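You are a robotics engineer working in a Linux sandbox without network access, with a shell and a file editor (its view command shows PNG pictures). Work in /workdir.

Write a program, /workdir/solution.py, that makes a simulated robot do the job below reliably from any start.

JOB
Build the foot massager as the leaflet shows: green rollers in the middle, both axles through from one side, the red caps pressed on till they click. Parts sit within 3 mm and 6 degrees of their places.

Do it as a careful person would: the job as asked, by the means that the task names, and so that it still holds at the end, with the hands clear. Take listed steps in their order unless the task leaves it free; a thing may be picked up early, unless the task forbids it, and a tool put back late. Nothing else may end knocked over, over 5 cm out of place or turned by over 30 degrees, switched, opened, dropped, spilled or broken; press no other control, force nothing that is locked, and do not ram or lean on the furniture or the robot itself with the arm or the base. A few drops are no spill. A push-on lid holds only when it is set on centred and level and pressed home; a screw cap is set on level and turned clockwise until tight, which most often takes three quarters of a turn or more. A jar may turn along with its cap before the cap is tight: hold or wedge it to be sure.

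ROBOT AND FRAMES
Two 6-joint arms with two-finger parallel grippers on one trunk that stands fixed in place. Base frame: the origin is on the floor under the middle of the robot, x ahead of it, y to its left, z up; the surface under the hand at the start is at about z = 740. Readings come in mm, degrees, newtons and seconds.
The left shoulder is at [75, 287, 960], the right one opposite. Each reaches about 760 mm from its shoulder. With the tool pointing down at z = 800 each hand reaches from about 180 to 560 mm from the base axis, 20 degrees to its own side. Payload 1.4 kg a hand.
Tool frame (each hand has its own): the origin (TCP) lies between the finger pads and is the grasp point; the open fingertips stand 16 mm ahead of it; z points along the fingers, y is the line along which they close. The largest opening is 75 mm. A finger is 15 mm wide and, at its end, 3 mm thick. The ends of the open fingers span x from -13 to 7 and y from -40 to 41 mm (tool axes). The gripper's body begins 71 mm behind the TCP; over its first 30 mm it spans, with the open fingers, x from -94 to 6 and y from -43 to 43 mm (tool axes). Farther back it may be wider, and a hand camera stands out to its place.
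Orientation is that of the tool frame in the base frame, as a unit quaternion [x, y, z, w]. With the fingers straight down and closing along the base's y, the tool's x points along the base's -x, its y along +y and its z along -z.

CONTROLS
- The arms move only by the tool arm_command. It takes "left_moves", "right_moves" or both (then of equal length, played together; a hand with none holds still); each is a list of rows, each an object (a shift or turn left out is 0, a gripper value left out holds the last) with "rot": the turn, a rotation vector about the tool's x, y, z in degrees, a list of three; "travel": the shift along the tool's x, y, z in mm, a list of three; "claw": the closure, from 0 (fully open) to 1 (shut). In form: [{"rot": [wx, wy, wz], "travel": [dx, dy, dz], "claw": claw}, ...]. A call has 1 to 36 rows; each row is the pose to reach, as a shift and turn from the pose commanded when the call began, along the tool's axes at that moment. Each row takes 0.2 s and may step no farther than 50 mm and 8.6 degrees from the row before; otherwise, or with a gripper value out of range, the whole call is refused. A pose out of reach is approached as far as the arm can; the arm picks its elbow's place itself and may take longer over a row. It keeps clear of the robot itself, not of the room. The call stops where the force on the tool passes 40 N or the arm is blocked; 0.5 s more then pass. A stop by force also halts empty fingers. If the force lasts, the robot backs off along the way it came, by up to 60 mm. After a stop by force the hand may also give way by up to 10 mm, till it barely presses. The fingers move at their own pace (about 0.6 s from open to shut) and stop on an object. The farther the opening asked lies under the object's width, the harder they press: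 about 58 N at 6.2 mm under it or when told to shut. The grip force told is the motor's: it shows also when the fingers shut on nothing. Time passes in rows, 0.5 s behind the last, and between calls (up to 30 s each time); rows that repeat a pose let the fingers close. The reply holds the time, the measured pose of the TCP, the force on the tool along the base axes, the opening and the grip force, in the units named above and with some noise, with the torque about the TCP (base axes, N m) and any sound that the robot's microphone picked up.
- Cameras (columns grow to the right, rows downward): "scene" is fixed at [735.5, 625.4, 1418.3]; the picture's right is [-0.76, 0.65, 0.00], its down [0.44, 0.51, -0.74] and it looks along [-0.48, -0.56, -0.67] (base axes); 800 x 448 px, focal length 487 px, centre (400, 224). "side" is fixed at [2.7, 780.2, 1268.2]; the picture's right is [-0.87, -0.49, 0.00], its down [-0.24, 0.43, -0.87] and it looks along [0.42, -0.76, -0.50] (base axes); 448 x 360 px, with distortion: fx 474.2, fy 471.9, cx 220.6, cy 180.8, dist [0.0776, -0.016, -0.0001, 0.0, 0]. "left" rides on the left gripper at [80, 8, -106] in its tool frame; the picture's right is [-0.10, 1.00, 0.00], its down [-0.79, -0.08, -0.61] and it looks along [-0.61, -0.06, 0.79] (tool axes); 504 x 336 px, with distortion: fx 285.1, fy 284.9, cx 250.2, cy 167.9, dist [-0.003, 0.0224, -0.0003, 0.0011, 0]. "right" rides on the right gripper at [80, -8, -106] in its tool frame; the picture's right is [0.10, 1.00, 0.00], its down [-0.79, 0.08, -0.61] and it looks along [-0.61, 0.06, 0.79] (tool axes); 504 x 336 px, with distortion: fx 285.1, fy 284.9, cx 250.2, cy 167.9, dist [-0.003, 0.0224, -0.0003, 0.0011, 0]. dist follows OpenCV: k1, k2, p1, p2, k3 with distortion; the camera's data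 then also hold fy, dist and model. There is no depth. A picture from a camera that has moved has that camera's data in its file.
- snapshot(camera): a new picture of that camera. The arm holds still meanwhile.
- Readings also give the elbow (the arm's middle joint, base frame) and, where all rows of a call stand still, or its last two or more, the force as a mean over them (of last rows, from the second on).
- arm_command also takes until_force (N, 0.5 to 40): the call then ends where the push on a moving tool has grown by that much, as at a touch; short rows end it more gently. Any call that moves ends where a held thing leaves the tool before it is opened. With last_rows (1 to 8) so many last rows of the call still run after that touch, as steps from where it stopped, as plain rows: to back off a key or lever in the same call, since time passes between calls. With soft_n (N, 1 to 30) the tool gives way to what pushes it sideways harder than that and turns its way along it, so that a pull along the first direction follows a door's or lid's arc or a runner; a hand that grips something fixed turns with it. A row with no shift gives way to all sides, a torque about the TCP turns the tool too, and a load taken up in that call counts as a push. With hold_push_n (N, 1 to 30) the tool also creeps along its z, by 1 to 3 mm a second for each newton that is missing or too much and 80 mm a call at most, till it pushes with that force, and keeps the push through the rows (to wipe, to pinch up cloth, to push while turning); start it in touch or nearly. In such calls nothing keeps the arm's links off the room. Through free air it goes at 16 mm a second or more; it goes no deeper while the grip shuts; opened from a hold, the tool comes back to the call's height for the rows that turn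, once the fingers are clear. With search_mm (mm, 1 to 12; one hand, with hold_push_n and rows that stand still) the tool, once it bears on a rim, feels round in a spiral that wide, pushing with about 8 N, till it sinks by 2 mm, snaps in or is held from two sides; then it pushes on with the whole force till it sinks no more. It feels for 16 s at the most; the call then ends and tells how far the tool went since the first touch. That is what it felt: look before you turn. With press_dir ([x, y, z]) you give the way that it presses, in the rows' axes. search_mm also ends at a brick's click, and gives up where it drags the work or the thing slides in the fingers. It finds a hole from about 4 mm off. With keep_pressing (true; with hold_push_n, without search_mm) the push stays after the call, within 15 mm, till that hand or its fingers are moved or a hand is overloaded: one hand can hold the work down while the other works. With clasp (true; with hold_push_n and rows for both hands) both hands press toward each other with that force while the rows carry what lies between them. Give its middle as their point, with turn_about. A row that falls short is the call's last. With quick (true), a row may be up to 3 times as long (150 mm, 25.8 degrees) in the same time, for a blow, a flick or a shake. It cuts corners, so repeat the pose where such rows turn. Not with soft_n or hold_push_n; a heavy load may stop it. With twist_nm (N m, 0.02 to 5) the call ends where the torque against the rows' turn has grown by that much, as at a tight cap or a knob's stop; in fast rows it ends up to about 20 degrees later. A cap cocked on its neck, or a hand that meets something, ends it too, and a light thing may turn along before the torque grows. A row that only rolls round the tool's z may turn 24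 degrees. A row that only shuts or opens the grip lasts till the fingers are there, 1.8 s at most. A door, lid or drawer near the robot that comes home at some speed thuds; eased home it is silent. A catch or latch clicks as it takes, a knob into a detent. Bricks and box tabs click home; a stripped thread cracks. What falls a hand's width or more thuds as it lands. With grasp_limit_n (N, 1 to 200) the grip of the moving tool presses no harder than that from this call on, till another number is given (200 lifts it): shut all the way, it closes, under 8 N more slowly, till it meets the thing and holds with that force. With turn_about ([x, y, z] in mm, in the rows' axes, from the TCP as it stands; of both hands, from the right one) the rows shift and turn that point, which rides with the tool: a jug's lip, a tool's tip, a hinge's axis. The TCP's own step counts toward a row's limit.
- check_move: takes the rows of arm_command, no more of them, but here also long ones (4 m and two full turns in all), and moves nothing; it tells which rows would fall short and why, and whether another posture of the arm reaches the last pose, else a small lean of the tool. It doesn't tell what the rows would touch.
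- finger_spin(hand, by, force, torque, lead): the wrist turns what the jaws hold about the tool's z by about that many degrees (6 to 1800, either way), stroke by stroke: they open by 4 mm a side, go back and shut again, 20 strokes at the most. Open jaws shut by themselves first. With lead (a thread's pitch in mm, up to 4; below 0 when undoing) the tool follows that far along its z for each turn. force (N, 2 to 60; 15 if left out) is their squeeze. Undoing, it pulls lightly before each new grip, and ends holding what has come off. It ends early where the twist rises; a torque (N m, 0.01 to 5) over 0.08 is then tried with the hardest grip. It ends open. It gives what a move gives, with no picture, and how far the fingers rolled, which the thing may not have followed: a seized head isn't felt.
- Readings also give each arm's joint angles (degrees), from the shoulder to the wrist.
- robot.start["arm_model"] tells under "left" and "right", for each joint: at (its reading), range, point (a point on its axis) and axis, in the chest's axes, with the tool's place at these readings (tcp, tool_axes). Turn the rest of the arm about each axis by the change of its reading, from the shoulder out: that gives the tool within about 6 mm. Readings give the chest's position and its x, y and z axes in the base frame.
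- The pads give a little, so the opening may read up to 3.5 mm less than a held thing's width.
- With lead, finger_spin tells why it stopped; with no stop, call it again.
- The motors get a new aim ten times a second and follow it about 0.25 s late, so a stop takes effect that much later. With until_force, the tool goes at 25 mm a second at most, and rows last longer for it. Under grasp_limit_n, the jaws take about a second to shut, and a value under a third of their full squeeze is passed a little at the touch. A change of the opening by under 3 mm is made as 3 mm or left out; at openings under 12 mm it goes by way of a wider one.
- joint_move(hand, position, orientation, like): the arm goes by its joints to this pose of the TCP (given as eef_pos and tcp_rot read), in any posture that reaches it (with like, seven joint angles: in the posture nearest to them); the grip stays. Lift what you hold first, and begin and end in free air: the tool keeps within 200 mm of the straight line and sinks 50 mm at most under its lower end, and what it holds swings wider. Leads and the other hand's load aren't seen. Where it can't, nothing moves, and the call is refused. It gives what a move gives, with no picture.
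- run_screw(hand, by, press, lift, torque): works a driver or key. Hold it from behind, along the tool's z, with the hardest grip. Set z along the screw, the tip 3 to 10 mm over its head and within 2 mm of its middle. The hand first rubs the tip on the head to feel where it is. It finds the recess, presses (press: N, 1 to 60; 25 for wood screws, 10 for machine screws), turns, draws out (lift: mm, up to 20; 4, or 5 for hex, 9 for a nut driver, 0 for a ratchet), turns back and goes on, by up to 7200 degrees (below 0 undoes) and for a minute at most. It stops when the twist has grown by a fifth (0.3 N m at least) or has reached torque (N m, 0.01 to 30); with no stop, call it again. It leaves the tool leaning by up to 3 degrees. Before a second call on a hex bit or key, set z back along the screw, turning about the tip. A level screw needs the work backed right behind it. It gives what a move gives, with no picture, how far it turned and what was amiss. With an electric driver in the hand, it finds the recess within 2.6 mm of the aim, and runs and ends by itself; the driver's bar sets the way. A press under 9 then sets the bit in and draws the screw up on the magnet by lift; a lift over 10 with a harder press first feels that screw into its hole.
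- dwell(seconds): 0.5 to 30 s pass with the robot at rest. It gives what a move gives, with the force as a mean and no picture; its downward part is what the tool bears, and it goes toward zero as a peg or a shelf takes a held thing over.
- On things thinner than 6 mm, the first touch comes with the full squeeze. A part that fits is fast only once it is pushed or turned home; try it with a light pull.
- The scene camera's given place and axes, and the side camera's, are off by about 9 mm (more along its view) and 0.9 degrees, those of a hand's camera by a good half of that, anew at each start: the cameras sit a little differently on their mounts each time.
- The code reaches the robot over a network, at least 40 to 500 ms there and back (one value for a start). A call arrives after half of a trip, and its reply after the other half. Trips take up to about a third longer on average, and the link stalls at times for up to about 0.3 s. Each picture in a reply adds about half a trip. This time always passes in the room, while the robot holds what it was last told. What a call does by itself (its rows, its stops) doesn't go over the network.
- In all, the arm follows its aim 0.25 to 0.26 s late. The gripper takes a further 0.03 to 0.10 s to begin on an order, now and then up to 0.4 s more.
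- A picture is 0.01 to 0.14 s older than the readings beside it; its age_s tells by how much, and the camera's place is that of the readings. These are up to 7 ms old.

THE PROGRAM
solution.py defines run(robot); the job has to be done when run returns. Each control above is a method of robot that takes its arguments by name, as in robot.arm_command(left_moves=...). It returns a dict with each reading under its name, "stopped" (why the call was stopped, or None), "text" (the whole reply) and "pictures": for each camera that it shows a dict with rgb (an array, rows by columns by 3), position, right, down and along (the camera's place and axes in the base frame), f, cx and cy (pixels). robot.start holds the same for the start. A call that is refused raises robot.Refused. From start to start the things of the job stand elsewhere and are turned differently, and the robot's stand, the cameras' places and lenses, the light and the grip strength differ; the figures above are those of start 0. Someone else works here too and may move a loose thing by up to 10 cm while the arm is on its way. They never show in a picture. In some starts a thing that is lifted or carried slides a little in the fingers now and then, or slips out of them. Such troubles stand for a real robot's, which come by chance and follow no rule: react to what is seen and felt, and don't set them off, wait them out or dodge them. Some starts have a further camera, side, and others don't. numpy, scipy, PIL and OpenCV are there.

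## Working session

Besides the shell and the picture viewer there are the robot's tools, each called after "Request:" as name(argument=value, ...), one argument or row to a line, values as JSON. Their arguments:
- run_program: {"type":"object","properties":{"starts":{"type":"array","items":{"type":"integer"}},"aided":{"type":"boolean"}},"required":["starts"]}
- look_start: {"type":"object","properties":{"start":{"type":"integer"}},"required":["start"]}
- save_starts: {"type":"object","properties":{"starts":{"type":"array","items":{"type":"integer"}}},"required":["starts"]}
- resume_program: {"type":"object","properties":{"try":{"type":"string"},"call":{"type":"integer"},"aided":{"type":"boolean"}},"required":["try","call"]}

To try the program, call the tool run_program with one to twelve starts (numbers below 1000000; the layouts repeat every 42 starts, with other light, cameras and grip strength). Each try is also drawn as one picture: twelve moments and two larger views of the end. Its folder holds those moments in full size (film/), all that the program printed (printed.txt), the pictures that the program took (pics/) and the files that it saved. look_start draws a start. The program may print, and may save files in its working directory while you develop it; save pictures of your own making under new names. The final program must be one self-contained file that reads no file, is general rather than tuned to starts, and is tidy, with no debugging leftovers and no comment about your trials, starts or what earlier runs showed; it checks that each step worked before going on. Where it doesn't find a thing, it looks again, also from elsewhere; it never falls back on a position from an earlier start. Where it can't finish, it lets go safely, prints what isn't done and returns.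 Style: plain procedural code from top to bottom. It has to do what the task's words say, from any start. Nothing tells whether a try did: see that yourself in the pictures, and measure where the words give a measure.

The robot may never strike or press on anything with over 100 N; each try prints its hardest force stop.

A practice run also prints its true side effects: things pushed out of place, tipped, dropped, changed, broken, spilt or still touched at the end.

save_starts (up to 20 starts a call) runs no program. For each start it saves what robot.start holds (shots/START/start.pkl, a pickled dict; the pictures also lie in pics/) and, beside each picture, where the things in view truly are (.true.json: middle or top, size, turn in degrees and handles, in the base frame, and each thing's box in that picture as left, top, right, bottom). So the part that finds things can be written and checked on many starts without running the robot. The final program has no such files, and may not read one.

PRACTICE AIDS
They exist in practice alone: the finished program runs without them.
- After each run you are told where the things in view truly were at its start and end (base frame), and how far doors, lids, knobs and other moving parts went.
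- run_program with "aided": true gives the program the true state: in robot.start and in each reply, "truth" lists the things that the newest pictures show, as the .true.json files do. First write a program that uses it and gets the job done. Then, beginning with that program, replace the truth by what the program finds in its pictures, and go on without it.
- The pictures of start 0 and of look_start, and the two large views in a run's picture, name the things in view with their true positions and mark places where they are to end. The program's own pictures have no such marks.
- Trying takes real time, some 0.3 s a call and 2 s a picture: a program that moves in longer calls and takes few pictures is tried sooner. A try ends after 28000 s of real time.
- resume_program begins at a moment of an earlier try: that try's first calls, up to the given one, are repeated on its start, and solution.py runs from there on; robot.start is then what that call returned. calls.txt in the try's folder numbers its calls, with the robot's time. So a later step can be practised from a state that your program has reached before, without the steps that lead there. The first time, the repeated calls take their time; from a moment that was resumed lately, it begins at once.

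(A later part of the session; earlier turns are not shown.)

View /tmp/m.png

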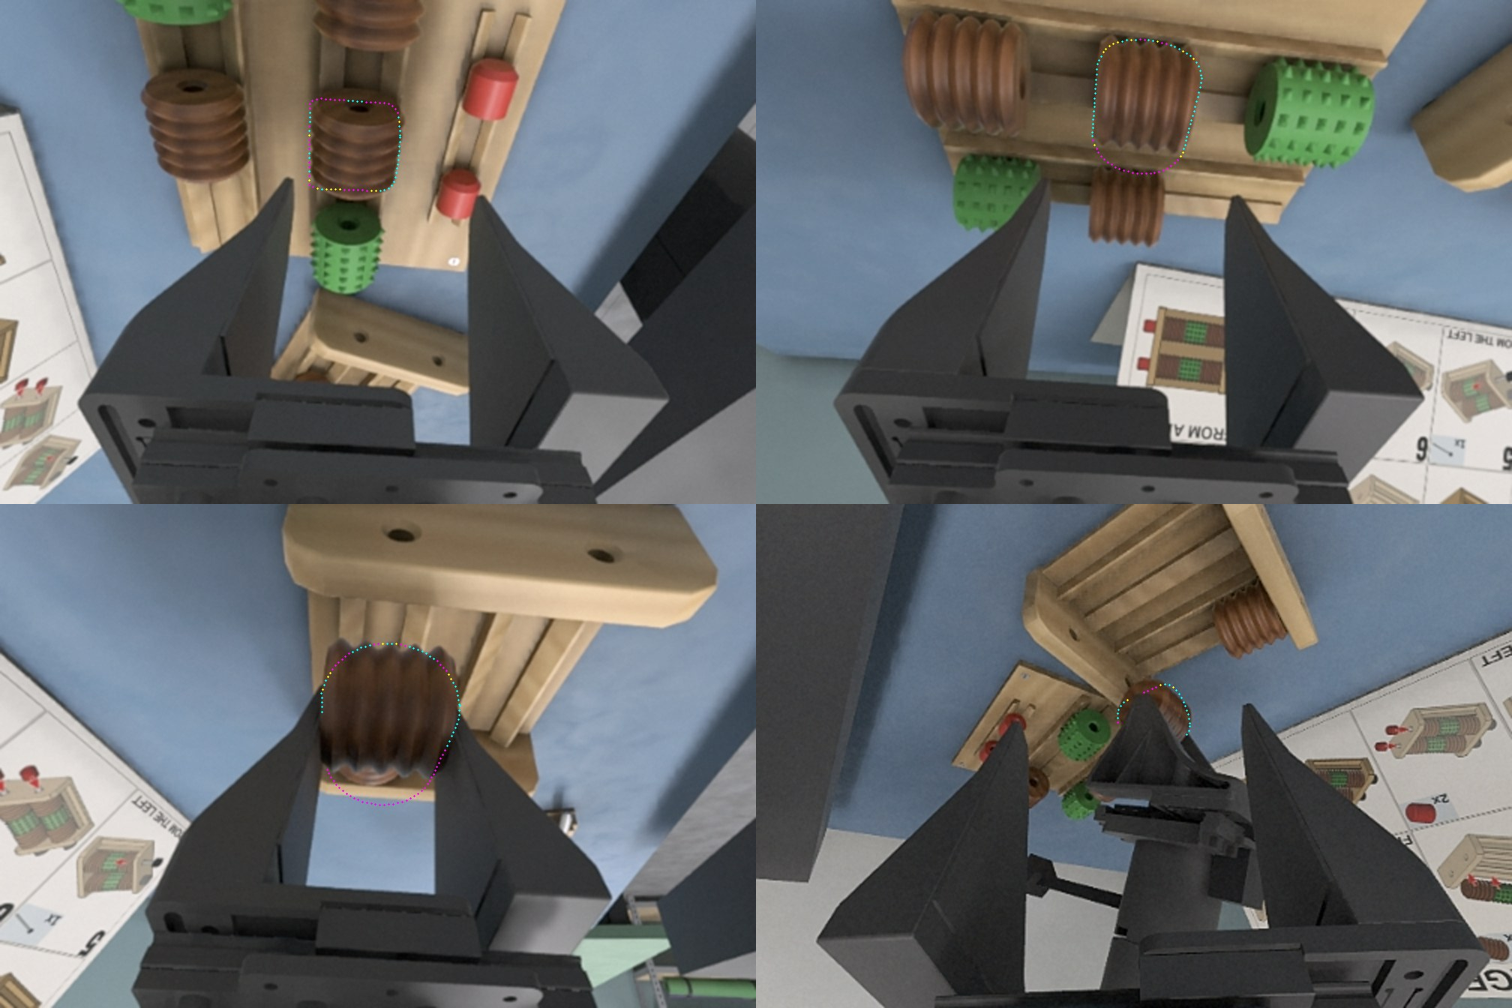

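```bash
cd /workdir && wc -l src/*.py && cat src/g_parts.py
```

```text
   223 src/a_geom.py
    80 src/b_shapes.py
   242 src/c_vision.py
    70 src/d_calibration.py
   272 src/e_motion.py
   167 src/f_survey.py
   155 src/g_parts.py
   249 src/h_frame.py
   290 src/i_handling.py
   354 src/j_steps.py
   125 src/k_main.py
  2227 total
# ---------------------------------------------------------------- finding the parts

COLOUR = {"brown": BROWN, "green": GREEN, "cap": RED, "axle": DARK}
RADIUS = {"brown": ROLLER_RADIUS, "green": ROLLER_RADIUS, "cap": KNOB, "axle": KNOB}
COUNT = {"brown": 4, "green": 2, "cap": 2, "axle": 2}
LOOSE = [8, 8, 5, 0.01, 5, 12]        # how far a part may be from a first guess


def place_of(part):
    return world["frame"] @ part["seat"] if "seat" in part else part["place"]


def middle_of(part):
    """The middle of a part, or of an axle's head."""
    return apply(place_of(part), (-HEAD_LENGTH / 2 * (part["kind"] == "axle"), 0, 0))


def seated(kinds=SHAPES, row=None):
    return [part for part in world["parts"]
            if part["kind"] in kinds and "seat" in part and row in (None, np.sign(part["seat"][1, 3]))]


def loose(kinds=SHAPES):
    return [part for part in world["parts"] if part["kind"] in kinds and "seat" not in part]


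def bodies_of(parts):
    return [(place_of(part), SHAPES[part["kind"]]) for part in parts]


def things(but=None):
    """The frame and the parts that aren't in a hand, as posed shapes."""
    return [(world["frame"], FRAME)] + bodies_of(part for part in world["parts"] if part is not but)


def without_twins(view, kind, bodies):
    """The picture with other parts of this kind blanked out, as their colour would blend with its own."""
    for place, shape in bodies:
        if shape is SHAPES[kind]:
            twin = cv2.dilate(area(view, place, shape), np.ones((5, 5), np.uint8)) > 0
            view = dict(view, label=np.where(twin & np.isin(view["label"], shape["inside"]), UNSEEN, view["label"]))
    return view


def shows(view, point):
    uv = pixels(view, point)
    return lookup(~view["gripper"], uv, False) and norm(point - view["camera"][:3, 3]) < 480


def fit_part(views, place, kind, spread, blockers, rounds=([8, 6, 4], [4, 3, 2])):
    """Fit a part in several pictures at once."""
    shape, views = SHAPES[kind], [without_twins(view, kind, blockers) for view in views]
    for reaches in rounds:
        fits = [fit(view, place, shape, spread, reaches, gripper_of(view) + blockers) for view in views]
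        place = fuse(place, spread, [found for found in fits if found["share"] > 0.4])
    agree = sum(found["agree"] for found in fits)
    share = sum(found["agree"] * found["share"] for found in fits) / max(agree, 1)
    return dict(kind=kind, place=place, agree=agree, share=share,
                sure=sum(found["agree"] >= 12 and found["share"] > 0.55 for found in fits))


def laid_flat(kind, place, tilt):
    """A roller or a cap that is seen tilted by less than this is taken to lie flat."""
    if kind != "axle" and abs(place[2, 0]) < np.sin(tilt * RAD):
        return flat(*place[:3, 3], yaw_of(place))
    return level(place)


def refit(views, part):
    """Fit a loose part in close pictures, starting from several guesses near where it was thought to lie."""
    kind, blockers = part["kind"], things(part)
    views = [without_twins(view, kind, blockers) for view in views]
    guesses = [slide(view, laid_flat(kind, part["place"], 20) @ turn(z=yaw), SHAPES[kind], reach)[0]
               for view in views for reach in (12, 32) for yaw in ((0, 3, -3) if kind == "axle" else (0, 15, -15))]
    best = max((fit_part(views, guess, kind, [6, 6, 4, 0.01, 1, 8], blockers) for guess in guesses),
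               key=lambda found: found["agree"] * found["share"])
    found = fit_part(views, best["place"], kind, [6, 6, 4, 0.01, 6, 8], blockers)
    return dict(found, place=laid_flat(kind, found["place"], 5))


def spots_of(views, kind):
    """Points at which the pictures agree on a patch of the part's colour and size."""
    height, size = TABLE_Z + RADIUS[kind] + 7, RADIUS[kind] / CELL
    if kind == "axle":
        views = [dict(view, label=np.where((view["label"] == GREY) & (view["light"] < 0.6), DARK, view["label"]))
                 for view in views]
    labels = np.array([seen_from_above(view, height) for view in views])
    share = (labels == COLOUR[kind]).sum(0) / ((labels != UNSEEN).sum(0) + 0.3)
    patches = cv2.GaussianBlur(share, (0, 0), 0.5 * size) - 0.9 * cv2.GaussianBlur(share, (0, 0), 1.5 * size)
    patches[(world["leaflet"] < 5) | (distance_to(world["room"] > 0) > (20 if kind == "axle" else 120))] = 0
    return [np.r_[spot, height] for spot in peaks(patches, 0.15, 1.6 * RADIUS[kind])]


def shaft_directions(views, head):
    """The two likeliest directions of a shaft from this head."""
    yaws = np.arange(0, 360, 1.5)
    line = [(x, y, 0) for y in (0, 10, -10) for x in range(20, 170, 5)]
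    points = np.array([apply(flat(*head, yaw), line) for yaw in yaws])
    score = np.zeros(len(yaws))
    for view in views:
        steel = np.isin(view["label"], (GREY, DARK)) & ~view["gripper"]
        steel = lookup(cv2.dilate(steel.astype(np.uint8), np.ones((3, 3))), pixels(view, points)).reshape(len(yaws), 3, -1)
        score += (steel[:, 0] * (1 - steel[:, 1:].mean(1))).sum(1)
    best = yaws[score.argmax()]
    return best, yaws[np.where(abs(wrap(yaws - best)) > 6, score, -1).argmax()]


def hollow(view, face):
    """Whether the end face of a cap, which looks along this pose's x, has a hole in it."""
    circle = np.array([(0, np.cos(a), np.sin(a)) for a in np.arange(0, 360, 30) * RAD])
    middle, rim = (np.median(lookup(view["rgb"][..., 0], pixels(view, apply(face, radius * circle))))
                   for radius in (1.5, 7))
    say("   hollow", middle, rim)  #D
    return middle < 0.7 * rim


def identify(views, kind, spot):
    """The pose of a part near this point, however it lies, or None."""
    views = sorted((view for view in views if shows(view, spot)), key=lambda view: norm(spot - view["camera"][:3, 3]))
    views = [view for view in views if view["hand"] == views[0]["hand"]]
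    if not views:
        return None
    if kind == "axle":
        guesses = [flat(*spot, yaw) @ shift(x=HEAD_LENGTH / 2) for yaw in shaft_directions(views[:3], spot)]
    else:
        guesses = [flat(*spot, yaw) for yaw in range(0, 180, 30)] + [shift(*spot) @ turn(y=-90)]
    if kind != "axle" and len(views) > 1:
        guesses += [shift(z=25) @ flat(*spot, yaw) @ turn(y=-45) for yaw in range(0, 360, 45)]
    best = max((fit_part(views[:3], guess, kind, LOOSE, things()[:1] + bodies_of(seated())) for guess in guesses),
               key=lambda found: found["agree"] * found["share"] ** 2 * (1 if abs(found["place"][2, 0]) < 0.35 else 0.7))
    place = best["place"]
    slanted = 0.35 < abs(place[2, 0]) < 0.9
    say("   identify", kind, spot, len(views), best["agree"], best["share"], best["sure"], place[:3, 3], place[:3, 0] * 10)  #D
    if best["sure"] < min(2 + slanted, len(views)) or not -10 < place[2, 3] - TABLE_Z - RADIUS[kind] < 60:
        return None
    if kind == "cap" and place[1, 0] < 0:
        place = place @ turn(z=180)
    return laid_flat(kind, place, 15)


def register(views, kind):
    """Note the loose parts of a kind that these pictures show, in place of those thought to be there."""
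    world["parts"] = [part for part in world["parts"] if part["kind"] != kind or "seat" in part
                      or sum(shows(view, part["place"][:3, 3]) for view in views) < 2]

    def new(point):
        return all(norm(point - middle_of(part)) > 1.5 * RADIUS[kind] for part in world["parts"] if part["kind"] == kind)

    views = [without_twins(view, kind, bodies_of(seated())) for view in views]
    for spot in spots_of(views, kind):
        part = dict(kind=kind, place=identify(views, kind, spot) if new(spot) else None)
        if part["place"] is not None and new(middle_of(part)):
            world["parts"].append(part)
```

```bash
cd /workdir && cat src/i_handling.py
```

```text
# ---------------------------------------------------------------- taking parts

OPENING = {"brown": 62, "green": 62, "cap": 40, "axle": 40}
HIGHEST_GRIP = {"brown": 9, "green": 9, "cap": 2.5, "axle": 3}     # above the usual one
ROLLER_GAP = 53     # the opening with which the fingers fit between the rows


def shut(hand, width):
    """Shut the fingers and tell whether they hold something of this width."""
    set_gap(hand, 0)
    say("shut", hand, arms[hand]["gap"])  #D
    return width - 7 < arms[hand]["gap"] < width + 5


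def forget(part):
    world["parts"] = [other for other in world["parts"] if other is not part]


def search(kind, hand, near):
    """Look for loose parts round a point, then over the whole table."""
    park(OTHER[hand])
    target = (*near[:2], TABLE_Z + 20)
    views = [look(hand, target, bearing(hand, near) + swerve, 20, 360) for swerve in (-60, 0, 60)]
    register([view for view in views if view], kind)
    if sum(part["kind"] == kind for part in world["parts"]) < COUNT[kind]:
        register(survey(hand) + survey(OTHER[hand]), kind)


def grasp_for(hand, part):
    """The part's pose, turned and rolled as the hand can best take it, or None.

    A roller may be taken from either end. A cap may be taken a little askew, and turns square in the fingers.
    """
    kind, best, most = part["kind"], None, 0
    for yaw, lean in itertools.product({"axle": (0,), "cap": (0, 6, -6, 12, -12)}.get(kind, (0, 180)), LEANS):
        place = part["place"] @ turn(z=yaw)
        merit = lean_merit(hand, [place], HOLD[kind], OPENING[kind], things(part), lean)
        merit *= 1 - abs(wrap(yaw, 180)) / 100 - 0.05 * (place[1, 0] < 0)
        if merit > most:
            best, most = place @ turn(x=lean), merit
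    return best


def slipped(hand):
    return arms[hand]["gap"] < 2 * RADIUS[arms[hand]["held"]["kind"]] - 7


def check_hold(hand):
    if slipped(hand):
        raise Mishap("the " + arms[hand]["held"]["kind"] + " part has slipped out")


def held_place(hand):
    return tool(hand) @ arms[hand]["held"]["grip"]


def hand_bodies(hand):
    return [(tool(hand), fingers(arms[hand]["gap"])), (tool(hand), PALM)]


def sight_held(hand, views):
    """Measure how the held part lies in the fingers, in which it may have slid or swivelled. False if unseen."""
    check_hold(hand)
    dump("held", views, hand=hand)  #D
    held = arms[hand]["held"]
    blockers = things() + hand_bodies(hand)
    fits = []
    spread = [0.3, 0.3, 4, 0.01, 1, 0.5] if views[0]["hand"] == hand else [3, 1.5, 3, 0.01, 3, 1.2]
    for droop in (0, 4, -4, 8, -8, 12, -12, 17, -17, 22, 28, 34):
        guess = tool(hand) @ turn(y=droop * np.sign(held["grip"][1, 1])) @ held["grip"]
        fits.append(fit_part(views, guess, held["kind"], spread, blockers, ([12, 8, 5], [4, 3, 2])))
        found = fits[-1]  #D
        say("held seen", droop, len(views), found["agree"], found["share"], found["sure"], to_step(inv(held_place(hand)) @ found["place"]))  #D
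        if fits[-1]["sure"] == len(views) and fits[-1]["share"] > 0.72:
            break
    found = max(fits, key=lambda each: each["agree"] * each["share"] * (1.25 if each is fits[0] else 1))
    for i, view in enumerate(views): show(view, [(found["place"], held["shape"])], f"held{i}", gripper_of(view) + blockers)  #D
    if found["sure"]:
        held["grip"] = inv(tool(hand)) @ found["place"]
    return found["sure"] > 0


def sight_from_other(hand, target, distance, viewpoints):
    """Measure with the other hand's camera how the part in this hand lies to the frame."""
    for swerve, steepness in ((0, 1), (0, 0.4), (25, 0.7), (-25, 0.7)):
        views = [look(OTHER[hand], apply(world["frame"], target), yaw_of(world["frame"]) + heading + swerve,
                      tilt * steepness, distance, 30) for heading, tilt in viewpoints]
        views = [view for view in views if view and take_in_frame(view)]
        if views and sight_held(hand, views):
            return
    raise Mishap("the " + arms[hand]["held"]["kind"] + " part is not to be seen in the hand")


def draw_back(hand):
    """Draw a held axle out of the frame, or a cap off its axle, and raise the hand."""
    held = arms[hand]["held"]
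    if held and held["kind"] in ("axle", "cap"):
        length = SHAFT_LENGTH if held["kind"] == "axle" else CAP_LENGTH / 2
        line_up = inv(world["frame"]) @ held_place(hand)
        x, y, z = apply(line_up, (length, 0, 0))
        depth = 12 + CHEEK_OUT + x if held["kind"] == "axle" else 28 + CHEEK_OUT - x
        if depth > 0 and abs(x) < 110 and abs(abs(y) - ROW) < 9 and abs(z - BORE) < 9 and abs(line_up[0, 0]) > 0.95:
            creep(hand, held_place(hand) @ shift(x=-depth) @ inv(held["grip"]), 12, 9)
    follow(hand, way_up(hand), touching=True)


def free_spots(near):
    """Points on the bare table, away from all things and from the axles' way, the nearest first."""
    taken = apply(world["frame"], np.vstack([FOOTPRINT, CORRIDOR]))[:, :2]
    room = np.minimum(np.minimum(obstacles(), world["room"]), cKDTree(taken).query(GRID)[0])
    return peaks(np.minimum(room, 60) - norm(GRID - near[:2], axis=2) / 15 + 30 * (room > 25), 25, 45)


def corners_of(kind):
    return np.vstack([corners for corners, _ in SHAPES[kind]["solids"]])


def can_lay(hand, kind, place, put, room):
    """Whether a hand at the pose put can lay a part at this place, given a map of the free table."""
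    points = apply(place, np.linspace(corners_of(kind).min(0), corners_of(kind).max(0), 20) * [1, 0, 0])
    return (on_map(room, points).min() > 8 and clearance(points, things()) > 8
            and room_for(hand, [put, shift(z=60) @ put], OPENING[kind], things()) > 5)


def takes_of(part):
    """Ways to take a part, the plainest first: the hand's pose, the part's once gripped, and the pitch to lay it with.

    A part that stands on end is tipped most of the way, and falls the rest. One that is taken askew
    turns square to the fingers.
    """
    place, over = part["place"], shift(*middle_of(part)) @ shift(z=8)
    if abs(place[2, 0]) > 0.7:
        return [(over @ downward(heading, 35), place, -35) for heading in range(0, 360, 30)]
    askews, quarters = ((0,), (0, 180)) if part["kind"] == "axle" else ((0, 15, -15, 30, -30), (0, 180, 90, -90))
    return [(over @ downward(yaw_of(place) + askew + quarter, pitch), over @ turn(z=askew) @ inv(over) @ place, pitch)
            for askew, pitch, quarter in itertools.product(askews, (0, 25, 40, 48), quarters)]


def usable(kind, laid):
    """Whether a part that is laid down so will lie about along the axles' way, and within its hand's reach."""
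    facing = -laid[1, 0] if kind == "axle" else laid[1, 0]
    if kind in ROLLERS or abs(laid[2, 0]) > 0.2:
        facing = abs(facing)
    if kind != "axle":
        laid = flat(*laid[:2, 3], TABLE_Z + RADIUS[kind], yaw_of(laid) % 180)
    return facing > 0.88 and best_lean(WORKER[kind], [level(laid)], HOLD[kind]) is not None


def relay_plan(part):
    """A hand and its poses for taking a part that cannot be used as it lies, and for laying it down well.

    If that cannot be done at once, the part is only brought to where both hands reach it. None if
    neither hand can take it.
    """
    kind, room = part["kind"], np.minimum(obstacles(), world["room"])
    spots = free_spots((380, SIDE[WORKER[kind]] * 100))
    takes = [(hand, take, place, pitch) for hand in (WORKER[kind], OTHER[WORKER[kind]]) if not arms[hand]["held"]
             for take, place, pitch in takes_of(part)
             if room_for(hand, [take, shift(z=60) @ take], OPENING[kind], things(part)) > 4]
    for well, (hand, take, place, pitch) in itertools.product((True, False), takes[:8]):
        for spot, heading in itertools.product(spots, range(0, 360, 15)):
            put = shift(*spot, TABLE_Z) @ downward(heading, pitch)
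            laid = put @ inv(take) @ place
            rest = shift(z=TABLE_Z + 1.5 - apply(laid, corners_of(kind))[:, 2].min())
            if (not well or usable(kind, rest @ laid)) and can_lay(hand, kind, rest @ laid, rest @ put, room):
                return hand, take, rest @ put
    return None


def lower_onto_table(hand, put):
    travel(hand, shift(z=20) @ put)
    creep(hand, put, 7, 3)
    release(hand, OPENING[arms[hand]["held"]["kind"]], (0, 0, 50))


def put_down(hand):
    """Lay what a hand holds on a free part of the table."""
    kind, grip = arms[hand]["held"]["kind"], arms[hand]["held"]["grip"]
    room = np.minimum(obstacles(), world["room"])
    for spot, yaw in itertools.product(free_spots(tool(hand)[:3, 3]), (-90, 90, -45, 45, 0, 180, -135, 135)):
        place = flat(*spot, TABLE_Z + RADIUS[kind] + 2, yaw)
        if can_lay(hand, kind, place, place @ inv(grip), room):
            lower_onto_table(hand, place @ inv(grip))
            return
    raise Mishap("there is no place to lay the " + kind + " part down")


def relay(part):
    """Lay a part afresh, or else move the frame, which may hem it in."""
    kind, plan = part["kind"], relay_plan(part)
    if plan is None:
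        part["berth"] = 45
        place_frame()
        search(kind, WORKER[kind], middle_of(part))
        raise Mishap("neither hand could take the " + kind + " part")
    hand, take, put = plan
    say("relay", kind, hand, take[:3, 3], take[:3, 2], put[:3, 3], put[:3, 2])  #D
    park(OTHER[hand])
    travel(hand, shift(z=60) @ take)
    set_gap(hand, OPENING[kind])
    settle(hand, shift(z=60) @ take, 2)
    if creep(hand, take, 12) and shut(hand, 2 * RADIUS[kind]):
        forget(part)
        arms[hand]["held"] = dict(kind=kind, shape=SHAPES[kind], grip=inv(take) @ part["place"])
        lower_onto_table(hand, put)
    else:
        release(hand, OPENING[kind], (0, 0, 50))
    search(kind, WORKER[kind], tool(hand)[:3, 3])


def pick_up(hand, kind, place):
    """Grip the part at this pose and lift it a little. Tells whether it has come along.

    The lower finger of a leaning hand may pinch a slat of the part's cradle, so such a hand grips higher up.
    """
    move(hand, place @ shift(z=24) @ HOLD[kind])
    settle(hand, place @ shift(z=24) @ HOLD[kind], 1.5)
    for more in (0, 0.17):
        grasp = place @ shift(z=min(HIGHEST_GRIP[kind], RADIUS[kind] * (abs(place[2, 1]) + more))) @ HOLD[kind]
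        if creep(hand, grasp, 9):
            settle(hand, grasp, 1.0 if kind == "cap" else 1.5, tries=5)
        gripped = shut(hand, 2 * RADIUS[kind])
        grip = pose(inv(HOLD[kind])[:3, :3], apply(inv(tool(hand)), place[:3, 3]) * [1, 0, 1])
        say("grasped", np.arcsin(place[2, 1]) / RAD, to_step(inv(place) @ tool(hand) @ inv(HOLD[kind])))  #D
        if gripped and creep(hand, shift(z=10) @ grasp, 11, 6):
            arms[hand]["held"] = dict(kind=kind, shape=SHAPES[kind], grip=grip)
            return True
        set_gap(hand, OPENING[kind])
        if not gripped:
            break
    return False


def in_the_way(part):
    """Whether a loose part lies in the frame, or so high up that a passing hand might meet it."""
    x, y, z = apply(inv(world["frame"]), part["place"][:3, 3])
    return abs(x) < CHEEK_OUT and abs(y) < 70 or z > 55


def fetch(kind):
    """Take a loose part of this kind, after a close look from two sides."""
    hand = WORKER[kind]
    park(OTHER[hand])
    if arms[hand]["held"]:
        return
    if not loose([kind]):
        search(kind, hand, world["frame"][:3, 3])
    parts = sorted(loose([kind]), key=lambda part: norm(middle_of(part) - world["frame"][:3, 3]))
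    parts = list(filter(in_the_way, parts)) or parts
    part, place = next(((part, place) for part in parts for place in [grasp_for(hand, part)] if place is not None),
                       (None, None))
    if not parts:
        raise Mishap("no " + kind + " part is to be seen")
    if part is None:
        relay(parts[0])
        raise Mishap("the " + kind + " part had to be laid afresh")
    middle = middle_of(part)
    set_gap(hand, OPENING[kind])
    across = min((yaw_of(place) + 90, yaw_of(place) - 90), key=lambda yaw: abs(wrap(yaw - bearing(hand, middle))))
    views = [look(hand, middle, across, 30, 210)]
    travel(hand, place @ shift(z=60) @ HOLD[kind])
    views = [view for view in views + [snap(hand)] if view]
    lying, found = part["place"], refit(views, part)
    say("close look", kind, found["agree"], found["share"], found["sure"], to_step(inv(lying) @ found["place"]))  #D
    for i, view in enumerate(views): show(view, [(found["place"], SHAPES[kind])], f"look{i}")  #D
    if found["sure"] < len(views):
        search(kind, hand, middle)
        raise Mishap("the " + kind + " part isn't where it was")
    part["place"] = found["place"]
    if kind == "cap" and hollow(views[-1], found["place"] @ turn(z=180) @ shift(x=CAP_LENGTH / 2)):
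        part["place"] = found["place"] @ turn(z=180)
        raise Mishap("the cap lies the other way round")
    place = found["place"] @ inv(lying) @ place
    if not pick_up(hand, kind, place):
        move(hand, place @ shift(z=60) @ HOLD[kind], touching=True)
        search(kind, hand, middle)
        raise Mishap("the " + kind + " part hasn't come up with the fingers")
    forget(part)
    draw_back(hand)
    check_hold(hand)


def release(hand, gap, way):
    """Open the fingers to a gap and draw the hand off by this shift."""
    set_gap(hand, gap)
    arms[hand]["held"] = None
    move(hand, shift(*way) @ tool(hand), 8, touching=True)
    arms[hand]["claw"] = 0.0
```

```bash
cd /workdir && cat src/j_steps.py
```

```text
# ---------------------------------------------------------------- the rollers

def see_rollers():
    """Measure the seated rollers along their axis. Those that have left their cradles count as loose again."""
    views = {side: see_frame("right", yaw_of(world["frame"]) + 90, 55 * side) for side in (-1, 1)}
    dump("seated2", list(views.values()))  #D
    rollers, strays = seated(ROLLERS), []
    for part in rollers:
        part["seat"][0, 3] = np.clip(part["seat"][0, 3], -ROLLER_LENGTH, ROLLER_LENGTH)
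    for part in rollers:
        near = [view for side, view in views.items() if side != -part["side"]]
        others = things(part)[1:]
        found = fit_part(near, place_of(part), part["kind"], [4, 2, 0.5, 0.01, 0.5, 3], others)
        offset = to_step(inv(place_of(part)) @ found["place"])
        share = max(coloured(view, found["place"], SHAPES[part["kind"]], others + [(world["frame"], CHEEKS)])
                    for view in near)
        if (found["sure"] or share > 0.5) and abs(offset[1]) < 3.5 and abs(offset[5]) < 8:
            part["seat"] = part["seat"] @ shift(x=offset[0])
        elif not seated(["axle"], np.sign(part["seat"][1, 3])):
            strays.append(part)
        say("   seated", part["kind"], part["seat"][:2, 3], found["agree"], found["share"], offset, "STRAY" if strays and strays[-1] is part else "")  #D
    for side, view in views.items(): show(view, things()[:1] + [(place_of(p), SHAPES[p["kind"]]) for p in world["parts"] if "seat" in p], f"seated{side}")  #D
    for part in strays:
        forget(part)
    for kind in {part["kind"] for part in strays}:
        search(kind, "right", world["frame"][:3, 3])


def over_frame(hand, spot):
    """Bring the hand to a pose that depends on the frame's place, and see that the frame is there."""
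    confirmed = False
    for _ in range(4):
        travel(hand, spot())
        view = snap(hand)
        if not take_in_frame(view) and not confirmed:
            confirmed = bool(see_frame(hand))
        elif miss(hand, spot()) < 12:
            return view
    raise Mishap("the frame isn't where it was")


def lay_roller(kind, row, side):
    """Lower a roller into its cradle. An outer one comes down clear of its cheek and is then pushed up to it."""
    hand = WORKER[kind]
    fetch(kind)
    held = arms[hand]["held"]
    others = {part["side"]: part["seat"][0, 3] for part in seated(ROLLERS, row)}
    if not side:
        x = (others[1] + others[-1]) / 2
    else:
        x = side * max(OUTER_SEAT - 5, (OUTER_SEAT + ROLLER_LENGTH + side * others.get(0, -20 * side)) / 2)
    lean = lean_at(hand, [shift(z=z) @ seat(kind, row, x) for z in (50, 5)], inv(held["grip"]), ROLLER_GAP, things())

    def spot(dx=0, z=50):
        return world["frame"] @ shift(z=z) @ seat(kind, row, x + dx) @ turn(x=lean) @ inv(held["grip"])

    if not sight_held(hand, [over_frame(hand, spot)]):
        sight_from_other(hand, (x, row * ROW, 60), 280, [(60, 40)])
    touched_frame()
    for dx in (0, 2.5, -2.5, 5, -5) if 0 in others or not side else (0, -3 * side, -6 * side):
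        settle(hand, spot(dx, 49), 0.8, focus(loose=tool(hand)[2, :3]))
        if creep(hand, spot(dx, 4), 7, 3) or miss(hand, spot(dx, 4)) < 7:
            break
        check_hold(hand)
        move(hand, spot(dx, 49), touching=True)
    else:
        put_down(hand)
        for each in ROLLERS:
            search(each, hand, world["frame"][:3, 3])
        raise Mishap("the roller meets something on its way down")
    if side:
        dx = side * (OUTER_SEAT + 3) - x
        creep(hand, spot(dx, 0), 6)
    settle(hand, spot(dx, -0.5), 1.2, tries=2)
    check_hold(hand)
    say("laid", lean, dx, apply(inv(world["frame"]), held_place(hand)[:3, 3]))  #D
    release(hand, ROLLER_GAP, spot()[:3, :3] @ held["grip"][:3, 2] * 45)
    world["parts"].append(dict(kind=kind, side=side, seat=seat(kind, row, side * OUTER_SEAT)))


def shift_roller(part, distance):
    """Slide a seated roller along the frame's x."""
    hand, hold = "right", shift(z=4) @ HOLD[part["kind"]]
    lean = lean_at(hand, [shift(x, 0, z) @ part["seat"] for x, z in ((0, 45), (0, 2), (distance / 2, 2))],
                   hold, ROLLER_GAP, things(part))

    def spot(z=45):
        return world["frame"] @ part["seat"] @ turn(x=lean) @ shift(z=z) @ hold

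    set_gap(hand, ROLLER_GAP)
    over_frame(hand, spot)
    settle(hand, spot(), 1.0, focus(loose=tool(hand)[2, :3]))
    touched_frame()
    if creep(hand, spot(0), 12):
        settle(hand, spot(0), 1.0, tries=4)
        if shut(hand, 2 * ROLLER_RADIUS):
            goal = shift(*world["frame"][:3, 0] * distance) @ tool(hand)
            creep(hand, goal, 5)
            settle(hand, goal, 0.7, tries=3)
            say("shifted", part["kind"], distance, to_step(inv(world["frame"]) @ tool(hand) @ inv(goal) @ world["frame"]))  #D
            part["seat"] = shift(x=distance) @ part["seat"]
    release(hand, ROLLER_GAP, (spot() - spot(0))[:3, 3])


def fill_row(row):
    """Lay the rollers that a row lacks: first the brown ones at the cheeks, then the green one between them."""
    for _ in range(10):
        held = arms["right"]["held"]
        if not held and seated(ROLLERS):
            see_rollers()
        there = {part["side"]: part for part in seated(ROLLERS, row)}
        lacking = [side for side in (-1, 1, 0) if side not in there]
        astray = [part for side, part in there.items() if side and side * part["seat"][0, 3] < PITCH]
        if not lacking:
            return
        if lacking == [0] and astray and not held:
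            shift_roller(astray[0], astray[0]["side"] * (OUTER_SEAT + 2) - astray[0]["seat"][0, 3])
        else:
            lay_roller("brown" if lacking[0] else "green", row, lacking[0])
        say("TRUTH", truth_local())  #D
    raise Mishap("the rollers don't stay in their cradles")


def space_rollers():
    """Spread the rollers evenly, which their axles have dragged to one side."""
    for tolerance in (1.2, 1.2, 1.4, 1.7, 2.0):
        see_rollers()
        jobs = [(part, part["side"] * PITCH - np.clip(part["seat"][0, 3], -OUTER_SEAT, OUTER_SEAT))
                for part in seated(ROLLERS)]
        jobs = [(part, way) for part, way in jobs if (way * part["side"] or abs(way)) > tolerance]
        if not jobs:
            return
        for part, distance in sorted(jobs, key=lambda job: -job[0]["side"] * np.sign(job[1])):
            shift_roller(part, distance)
        say("TRUTH", truth_local())  #D
    raise Mishap("the rollers don't stay evenly spaced")


# ---------------------------------------------------------------- the axles

AXLE_STAGES = (-157, -140, -100, -58, -18, 2)     # each ends just past a place where the tip may catch
GLINT = 1.5                                       # by which the bright steel is seen too high
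TIP_OFFSETS = ((0, 0), (0, -2), (0, 2), (2, 0), (-2, 0), (0, -4), (3, -2), (-3, -2))


def watch_frame(before):
    """Follow the frame with the right camera, which stands still. Gives the new fit."""
    seen = fit_frame(snap("right"), before["place"])
    if not seen["score"]:
        raise Mishap("the frame isn't where it was")
    moved = to_step(inv(before["place"]) @ seen["place"])
    touched_frame(world["frame"] @ flat(*moved[:2], 0, moved[5]))
    return seen


def push_axle(row):
    """Push an axle through a row. Where its tip catches, draw it back a little and aim it beside the last try."""
    hand = "left"
    fetch("axle")
    held = arms[hand]["held"]
    lean = lean_at(hand, [seat("axle", row, x) for x in (-AXLE_TRAVEL, 5)], HOLD["axle"])

    def spot(x, y=0, z=0):
        """The axle at x from home, with its tip set off by y and z: once well inside, by a tilt about the hole."""
        depth = SHAFT_LENGTH + x - 7
        aside = turn(0, -z / depth / RAD, y / depth / RAD) if depth > 40 else shift(0, y, z)
        axle = seat("axle", row, 7) @ aside @ shift(x - 7, 0, GLINT)
        return world["frame"] @ axle @ turn(x=lean) @ inv(held["grip"])

    near = seat("axle", -1, -AXLE_TRAVEL)       # here the table is behind the steel, and not the white leaflet
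    travel(hand, raised(hand, world["frame"] @ near @ turn(x=lean_at(hand, [near], HOLD["axle"])) @ inv(held["grip"])))
    sight_from_other(hand, (-80, 0, 45), 310, [(115, 45)])
    weights = focus(apply(held["grip"], [(0, 0, 0), (SHAFT_LENGTH, 0, 0)]), held["grip"][:3, 0])
    travel(hand, spot(-AXLE_TRAVEL))
    settle(hand, spot(8 - AXLE_TRAVEL), 1.2, weights)
    sight_from_other(hand, (-80, 0, 30), 310, [(105, 45), (140, 10)])
    spare = line(hand, arms[hand]["q"], spot(5), 70)
    view = look("right", apply(world["frame"], (0, 0, 25)), yaw_of(world["frame"]) + 160, 30, 320, 28, spare)
    seen = fit_frame(view, world["frame"]) if view else dict(score=0)
    if not seen["score"] or gap_between(seen["place"], world["frame"])[0] > 6:
        raise Mishap("the frame isn't where it was")
    settle(hand, spot(10 - AXLE_TRAVEL), 1.0, weights)
    touched_frame()
    for x in AXLE_STAGES:
        for offset in TIP_OFFSETS:
            if any(offset):
                creep(hand, spot(x - 26), 12, 8, weights)
                settle(hand, spot(x - 24, *offset), 1.0, weights, 4)
            if creep(hand, spot(x, *offset), 8, 4, weights):
                settle(hand, spot(x, *offset), 2, weights, 3)
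            seen = watch_frame(seen)
            short = (spot(x, *offset) - tool(hand))[:3, 3] @ world["frame"][:3, 0]
            say("axle in", x, offset, short < 4.5, 0, to_step(inv(spot(x) @ held["grip"]) @ held_place(hand)), truth_local("steel"))  #D
            check_hold(hand)
            if x > 0 or short < 4.5:
                break
        else:
            raise Mishap("the axle has caught on its way")
    release(hand, OPENING["axle"], spot(0)[:3, :3] @ held["grip"][:3, :3] @ (-8, 0, 30))
    world["parts"].append(dict(kind="axle", seat=seat("axle", row)))


# ---------------------------------------------------------------- the caps

CAP_OFFSETS = ((0, 0), (0, -2), (0, 2), (2, 0), (-2, 0))
CAP_PLAY = 5    # how far from its depth a cap may seem that is on the tip of its axle
FLEX = 0.05     # the share by which the joints give way further than they read


def strain(hand, point, way):
    """Degrees by which the joints give way for each newton of a push through a point.

    A command far ahead of its hand counts as a block, so the push is aimed as far downward as
    keeps that lead short.
    """
    arm = arms[hand]
    _, axes, points = chain(hand, arm["q"] + arm["zero"], arm["base"])
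    effect = jacobian(axes, points, point)[:3]
    for down in np.arange(0, 0.65, 0.1):
        give = (way - (0, 0, down)) @ effect / RAD / 1000 / STIFFNESS
        if norm(effect @ give) < 4.2:
            break
    say("strain", hand, down, give * 30)  #D
    return give


def clicked():
    """Whether the cap was heard to snap on, and not to pop off since."""
    return world["sounds"][-1:] in (["snap"], ["click"])


def squeeze(point, way, span):
    """Press the hands together along a line, harder and harder, until something clicks.

    The joints are commanded as much further as they give way, so that the hands keep their poses.
    Gives how much closer than span they have come.
    """
    poses = {hand: tool(hand) for hand in HANDS}
    give = {hand: strain(hand, point, SIDE[hand] * way) for hand in HANDS}
    extra = {hand: np.zeros(6) for hand in HANDS}
    bent = {hand: arms[hand]["q"] for hand in HANDS}
    distance, closed = (poses["right"] - poses["left"])[:3, 3] @ way - span, 0
    for force in range(4, 48, 2):
        aims = {}
        for hand, share in zip(HANDS, (0.35, -0.65)):
            q = line(hand, bent[hand], shift(*way * closed * share) @ poses[hand], 50)[-1]
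            extra[hand] = np.clip(extra[hand] + 0.3 * (q - bent[hand]), -3, 3)
            aims[hand] = [q + arms[hand]["droop"] + extra[hand] + (1 + FLEX) * force * give[hand]]
        lead = max(abs(aims[hand][0] - arms[hand]["q"])[0] for hand in HANDS)
        if lead > 9.7 or force > 12 and abs(closed - distance - 1) > CAP_PLAY:
            break
        done = command(aims, hold=1)
        bent = {hand: arms[hand]["q"] - done * FLEX * force * give[hand] for hand in HANDS}
        closed = sum(SIDE[hand] * (tool(hand, bent[hand]) - poses[hand])[:3, 3] @ way for hand in HANDS)
        say("squeeze", force, done, *[to_step(inv(world["frame"]) @ tool(h, bent[h]) @ inv(poses[h]) @ shift(*point) @ pose(world["frame"][:3, :3])) - np.r_[apply(inv(world["frame"]), point), 0, 0, 0] for h in HANDS], closed - distance, world["frame"][:3, :3].T @ world["robot"].last["left_force"], world["frame"][:3, :3].T @ world["robot"].last["right_force"], np.array([(arms[h]["aim"] - arms[h]["q"])[0] for h in HANDS]))  #D
        if DEBUG_SQUEEZE: snap("right"); say("      ", truth_local("axle"))  #D
        if not done or clicked():
            break
    command({hand: list(np.linspace(arm["aim"], bent[hand] + arm["droop"], 13)[1:]) for hand, arm in arms.items()}, 1)
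    say("eased", *[to_step(inv(world["frame"]) @ tool(h) @ inv(poses[h]) @ shift(*point) @ pose(world["frame"][:3, :3])) - np.r_[apply(inv(world["frame"]), point), 0, 0, 0] for h in HANDS], world["robot"].last["left_force"], world["robot"].last["right_force"])  #D
    return closed - distance


def stands_out(view, part):
    """How far a seated axle or cap is seen from its place, along its own x, or None if it isn't seen."""
    fits = [fit_part([view], place_of(part) @ shift(x), part["kind"], [4, 0.5, 0.5, 0.01, 0.1, 0.1], things(part))
            for x in (0, -5, -10, -15)]
    found = max(fits, key=lambda each: each["agree"] * each["share"] ** 2)
    say("   home", part["kind"], [(f["agree"], round(f["share"], 2), round(to_step(inv(place_of(part)) @ f["place"])[0], 1)) for f in fits], to_step(inv(place_of(part)) @ found["place"]))  #D
    show(view, [(world["frame"], FRAME), (found["place"], SHAPES[part["kind"]])], "home", gripper_of(view) + things(part))  #D
    return to_step(inv(place_of(part)) @ found["place"])[0] if found["sure"] else None


def take_end(part):
    """Take a seated axle by its head, or a cap on its tip. Gives how far that stands from home."""
    kind = part["kind"]
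    hand, hold = WORKER[kind], BACKING if kind == "axle" else HOLD[kind]
    lean = lean_at(hand, [part["seat"] @ shift(x) for x in (-25, 0)], hold, OPENING[kind], things()[:1])

    def spot(x=-25, z=45):
        return place_of(part) @ turn(x=lean) @ shift(x, 0, z) @ hold

    arms[hand]["claw"] = 1 - OPENING[kind] / 75
    out = min(stands_out(over_frame(hand, spot), part) or 0, 0)
    move(hand, spot(out - 4, 24))
    settle(hand, spot(out - 4, 24), 1.5)
    touched_frame()
    if creep(hand, spot(out, 0), 9):
        settle(hand, spot(out, 0), 1.2, tries=4)
    if not shut(hand, 2 * KNOB):
        if kind == "cap":
            forget(part)
        raise Mishap("the fingers missed the " + kind + " part at the frame")
    return -out


def offer_cap(row):
    """Slip a cap over the tip of an axle, whose head the left hand takes. Gives how far it is from home."""
    hand = "right"
    fetch("cap")
    held = arms[hand]["held"]
    aside = shift(0, *CAP_OFFSETS[world["misses"] % len(CAP_OFFSETS)])
    lean = lean_at(hand, [seat("cap", row, x) for x in (35, 0)], HOLD["cap"])

    def spot(x=30, z=32):
        return world["frame"] @ aside @ shift(z=z) @ seat("cap", row, x) @ turn(x=lean) @ inv(held["grip"])

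    over_frame(hand, spot)
    sight_from_other(hand, (70, 15 * row, 45), 260, [(50, 40), (-15, 40)])
    say("TRUTH", truth_local("axle"), "thought", apply(inv(world["frame"]), held_place(hand)[:3, 3]))  #D
    out = take_end(*seated(["axle"], row))
    backing = tool("left")
    check_hold(hand)
    weights = focus(apply(held["grip"], [(0, 0, 0), (40, 0, 0)]), held["grip"][:3, 0])
    move(hand, spot(26, 0))
    settle(hand, spot(22, 0), 0.8, weights)
    for x in (17, 13, 9, 5):
        if not creep(hand, spot(x, 0), 5, 2, weights):
            break
    check_hold(hand)
    return out + (tool(hand) - spot(0, 0) + backing - tool("left"))[:3, 3] @ world["frame"][:3, 0]


def press_cap(row):
    """Press a cap on the tip of an axle, whose head the left hand holds against it.

    A cap that doesn't click is drawn off and offered again. As it may have slid in the fingers, it
    is now and then left on the tip instead, and taken afresh.
    """
    if seated(["cap"], row):
        distance = sum(take_end(part) for part in seated(["cap", "axle"], row)[::-1])
    else:
        distance = offer_cap(row)
    cap, way = dict(kind="cap", seat=seat("cap", row)), world["frame"][:3, 0]
    span = (tool("right") - tool("left"))[:3, 3] @ way - distance
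    world["sounds"] = []
    touched_frame()
    for _ in range(2):
        depth = squeeze(middle_of(cap), way, span) - 1
        if clicked() or abs(depth) > CAP_PLAY:
            break
    world["misses"] += not clicked()
    if arms["right"]["held"]:
        if not clicked() and (depth < -CAP_PLAY or world["misses"] % 2):
            raise Mishap("the cap hasn't gone on the axle")
        check_hold("right")
        world["parts"].append(cap)
    set_gap("right", OPENING["cap"])
    for hand in HANDS:
        release(hand, OPENING["cap"], -50 * tool(hand)[:3, 2])
    if not clicked():
        raise Mishap("the cap hasn't clicked")
```

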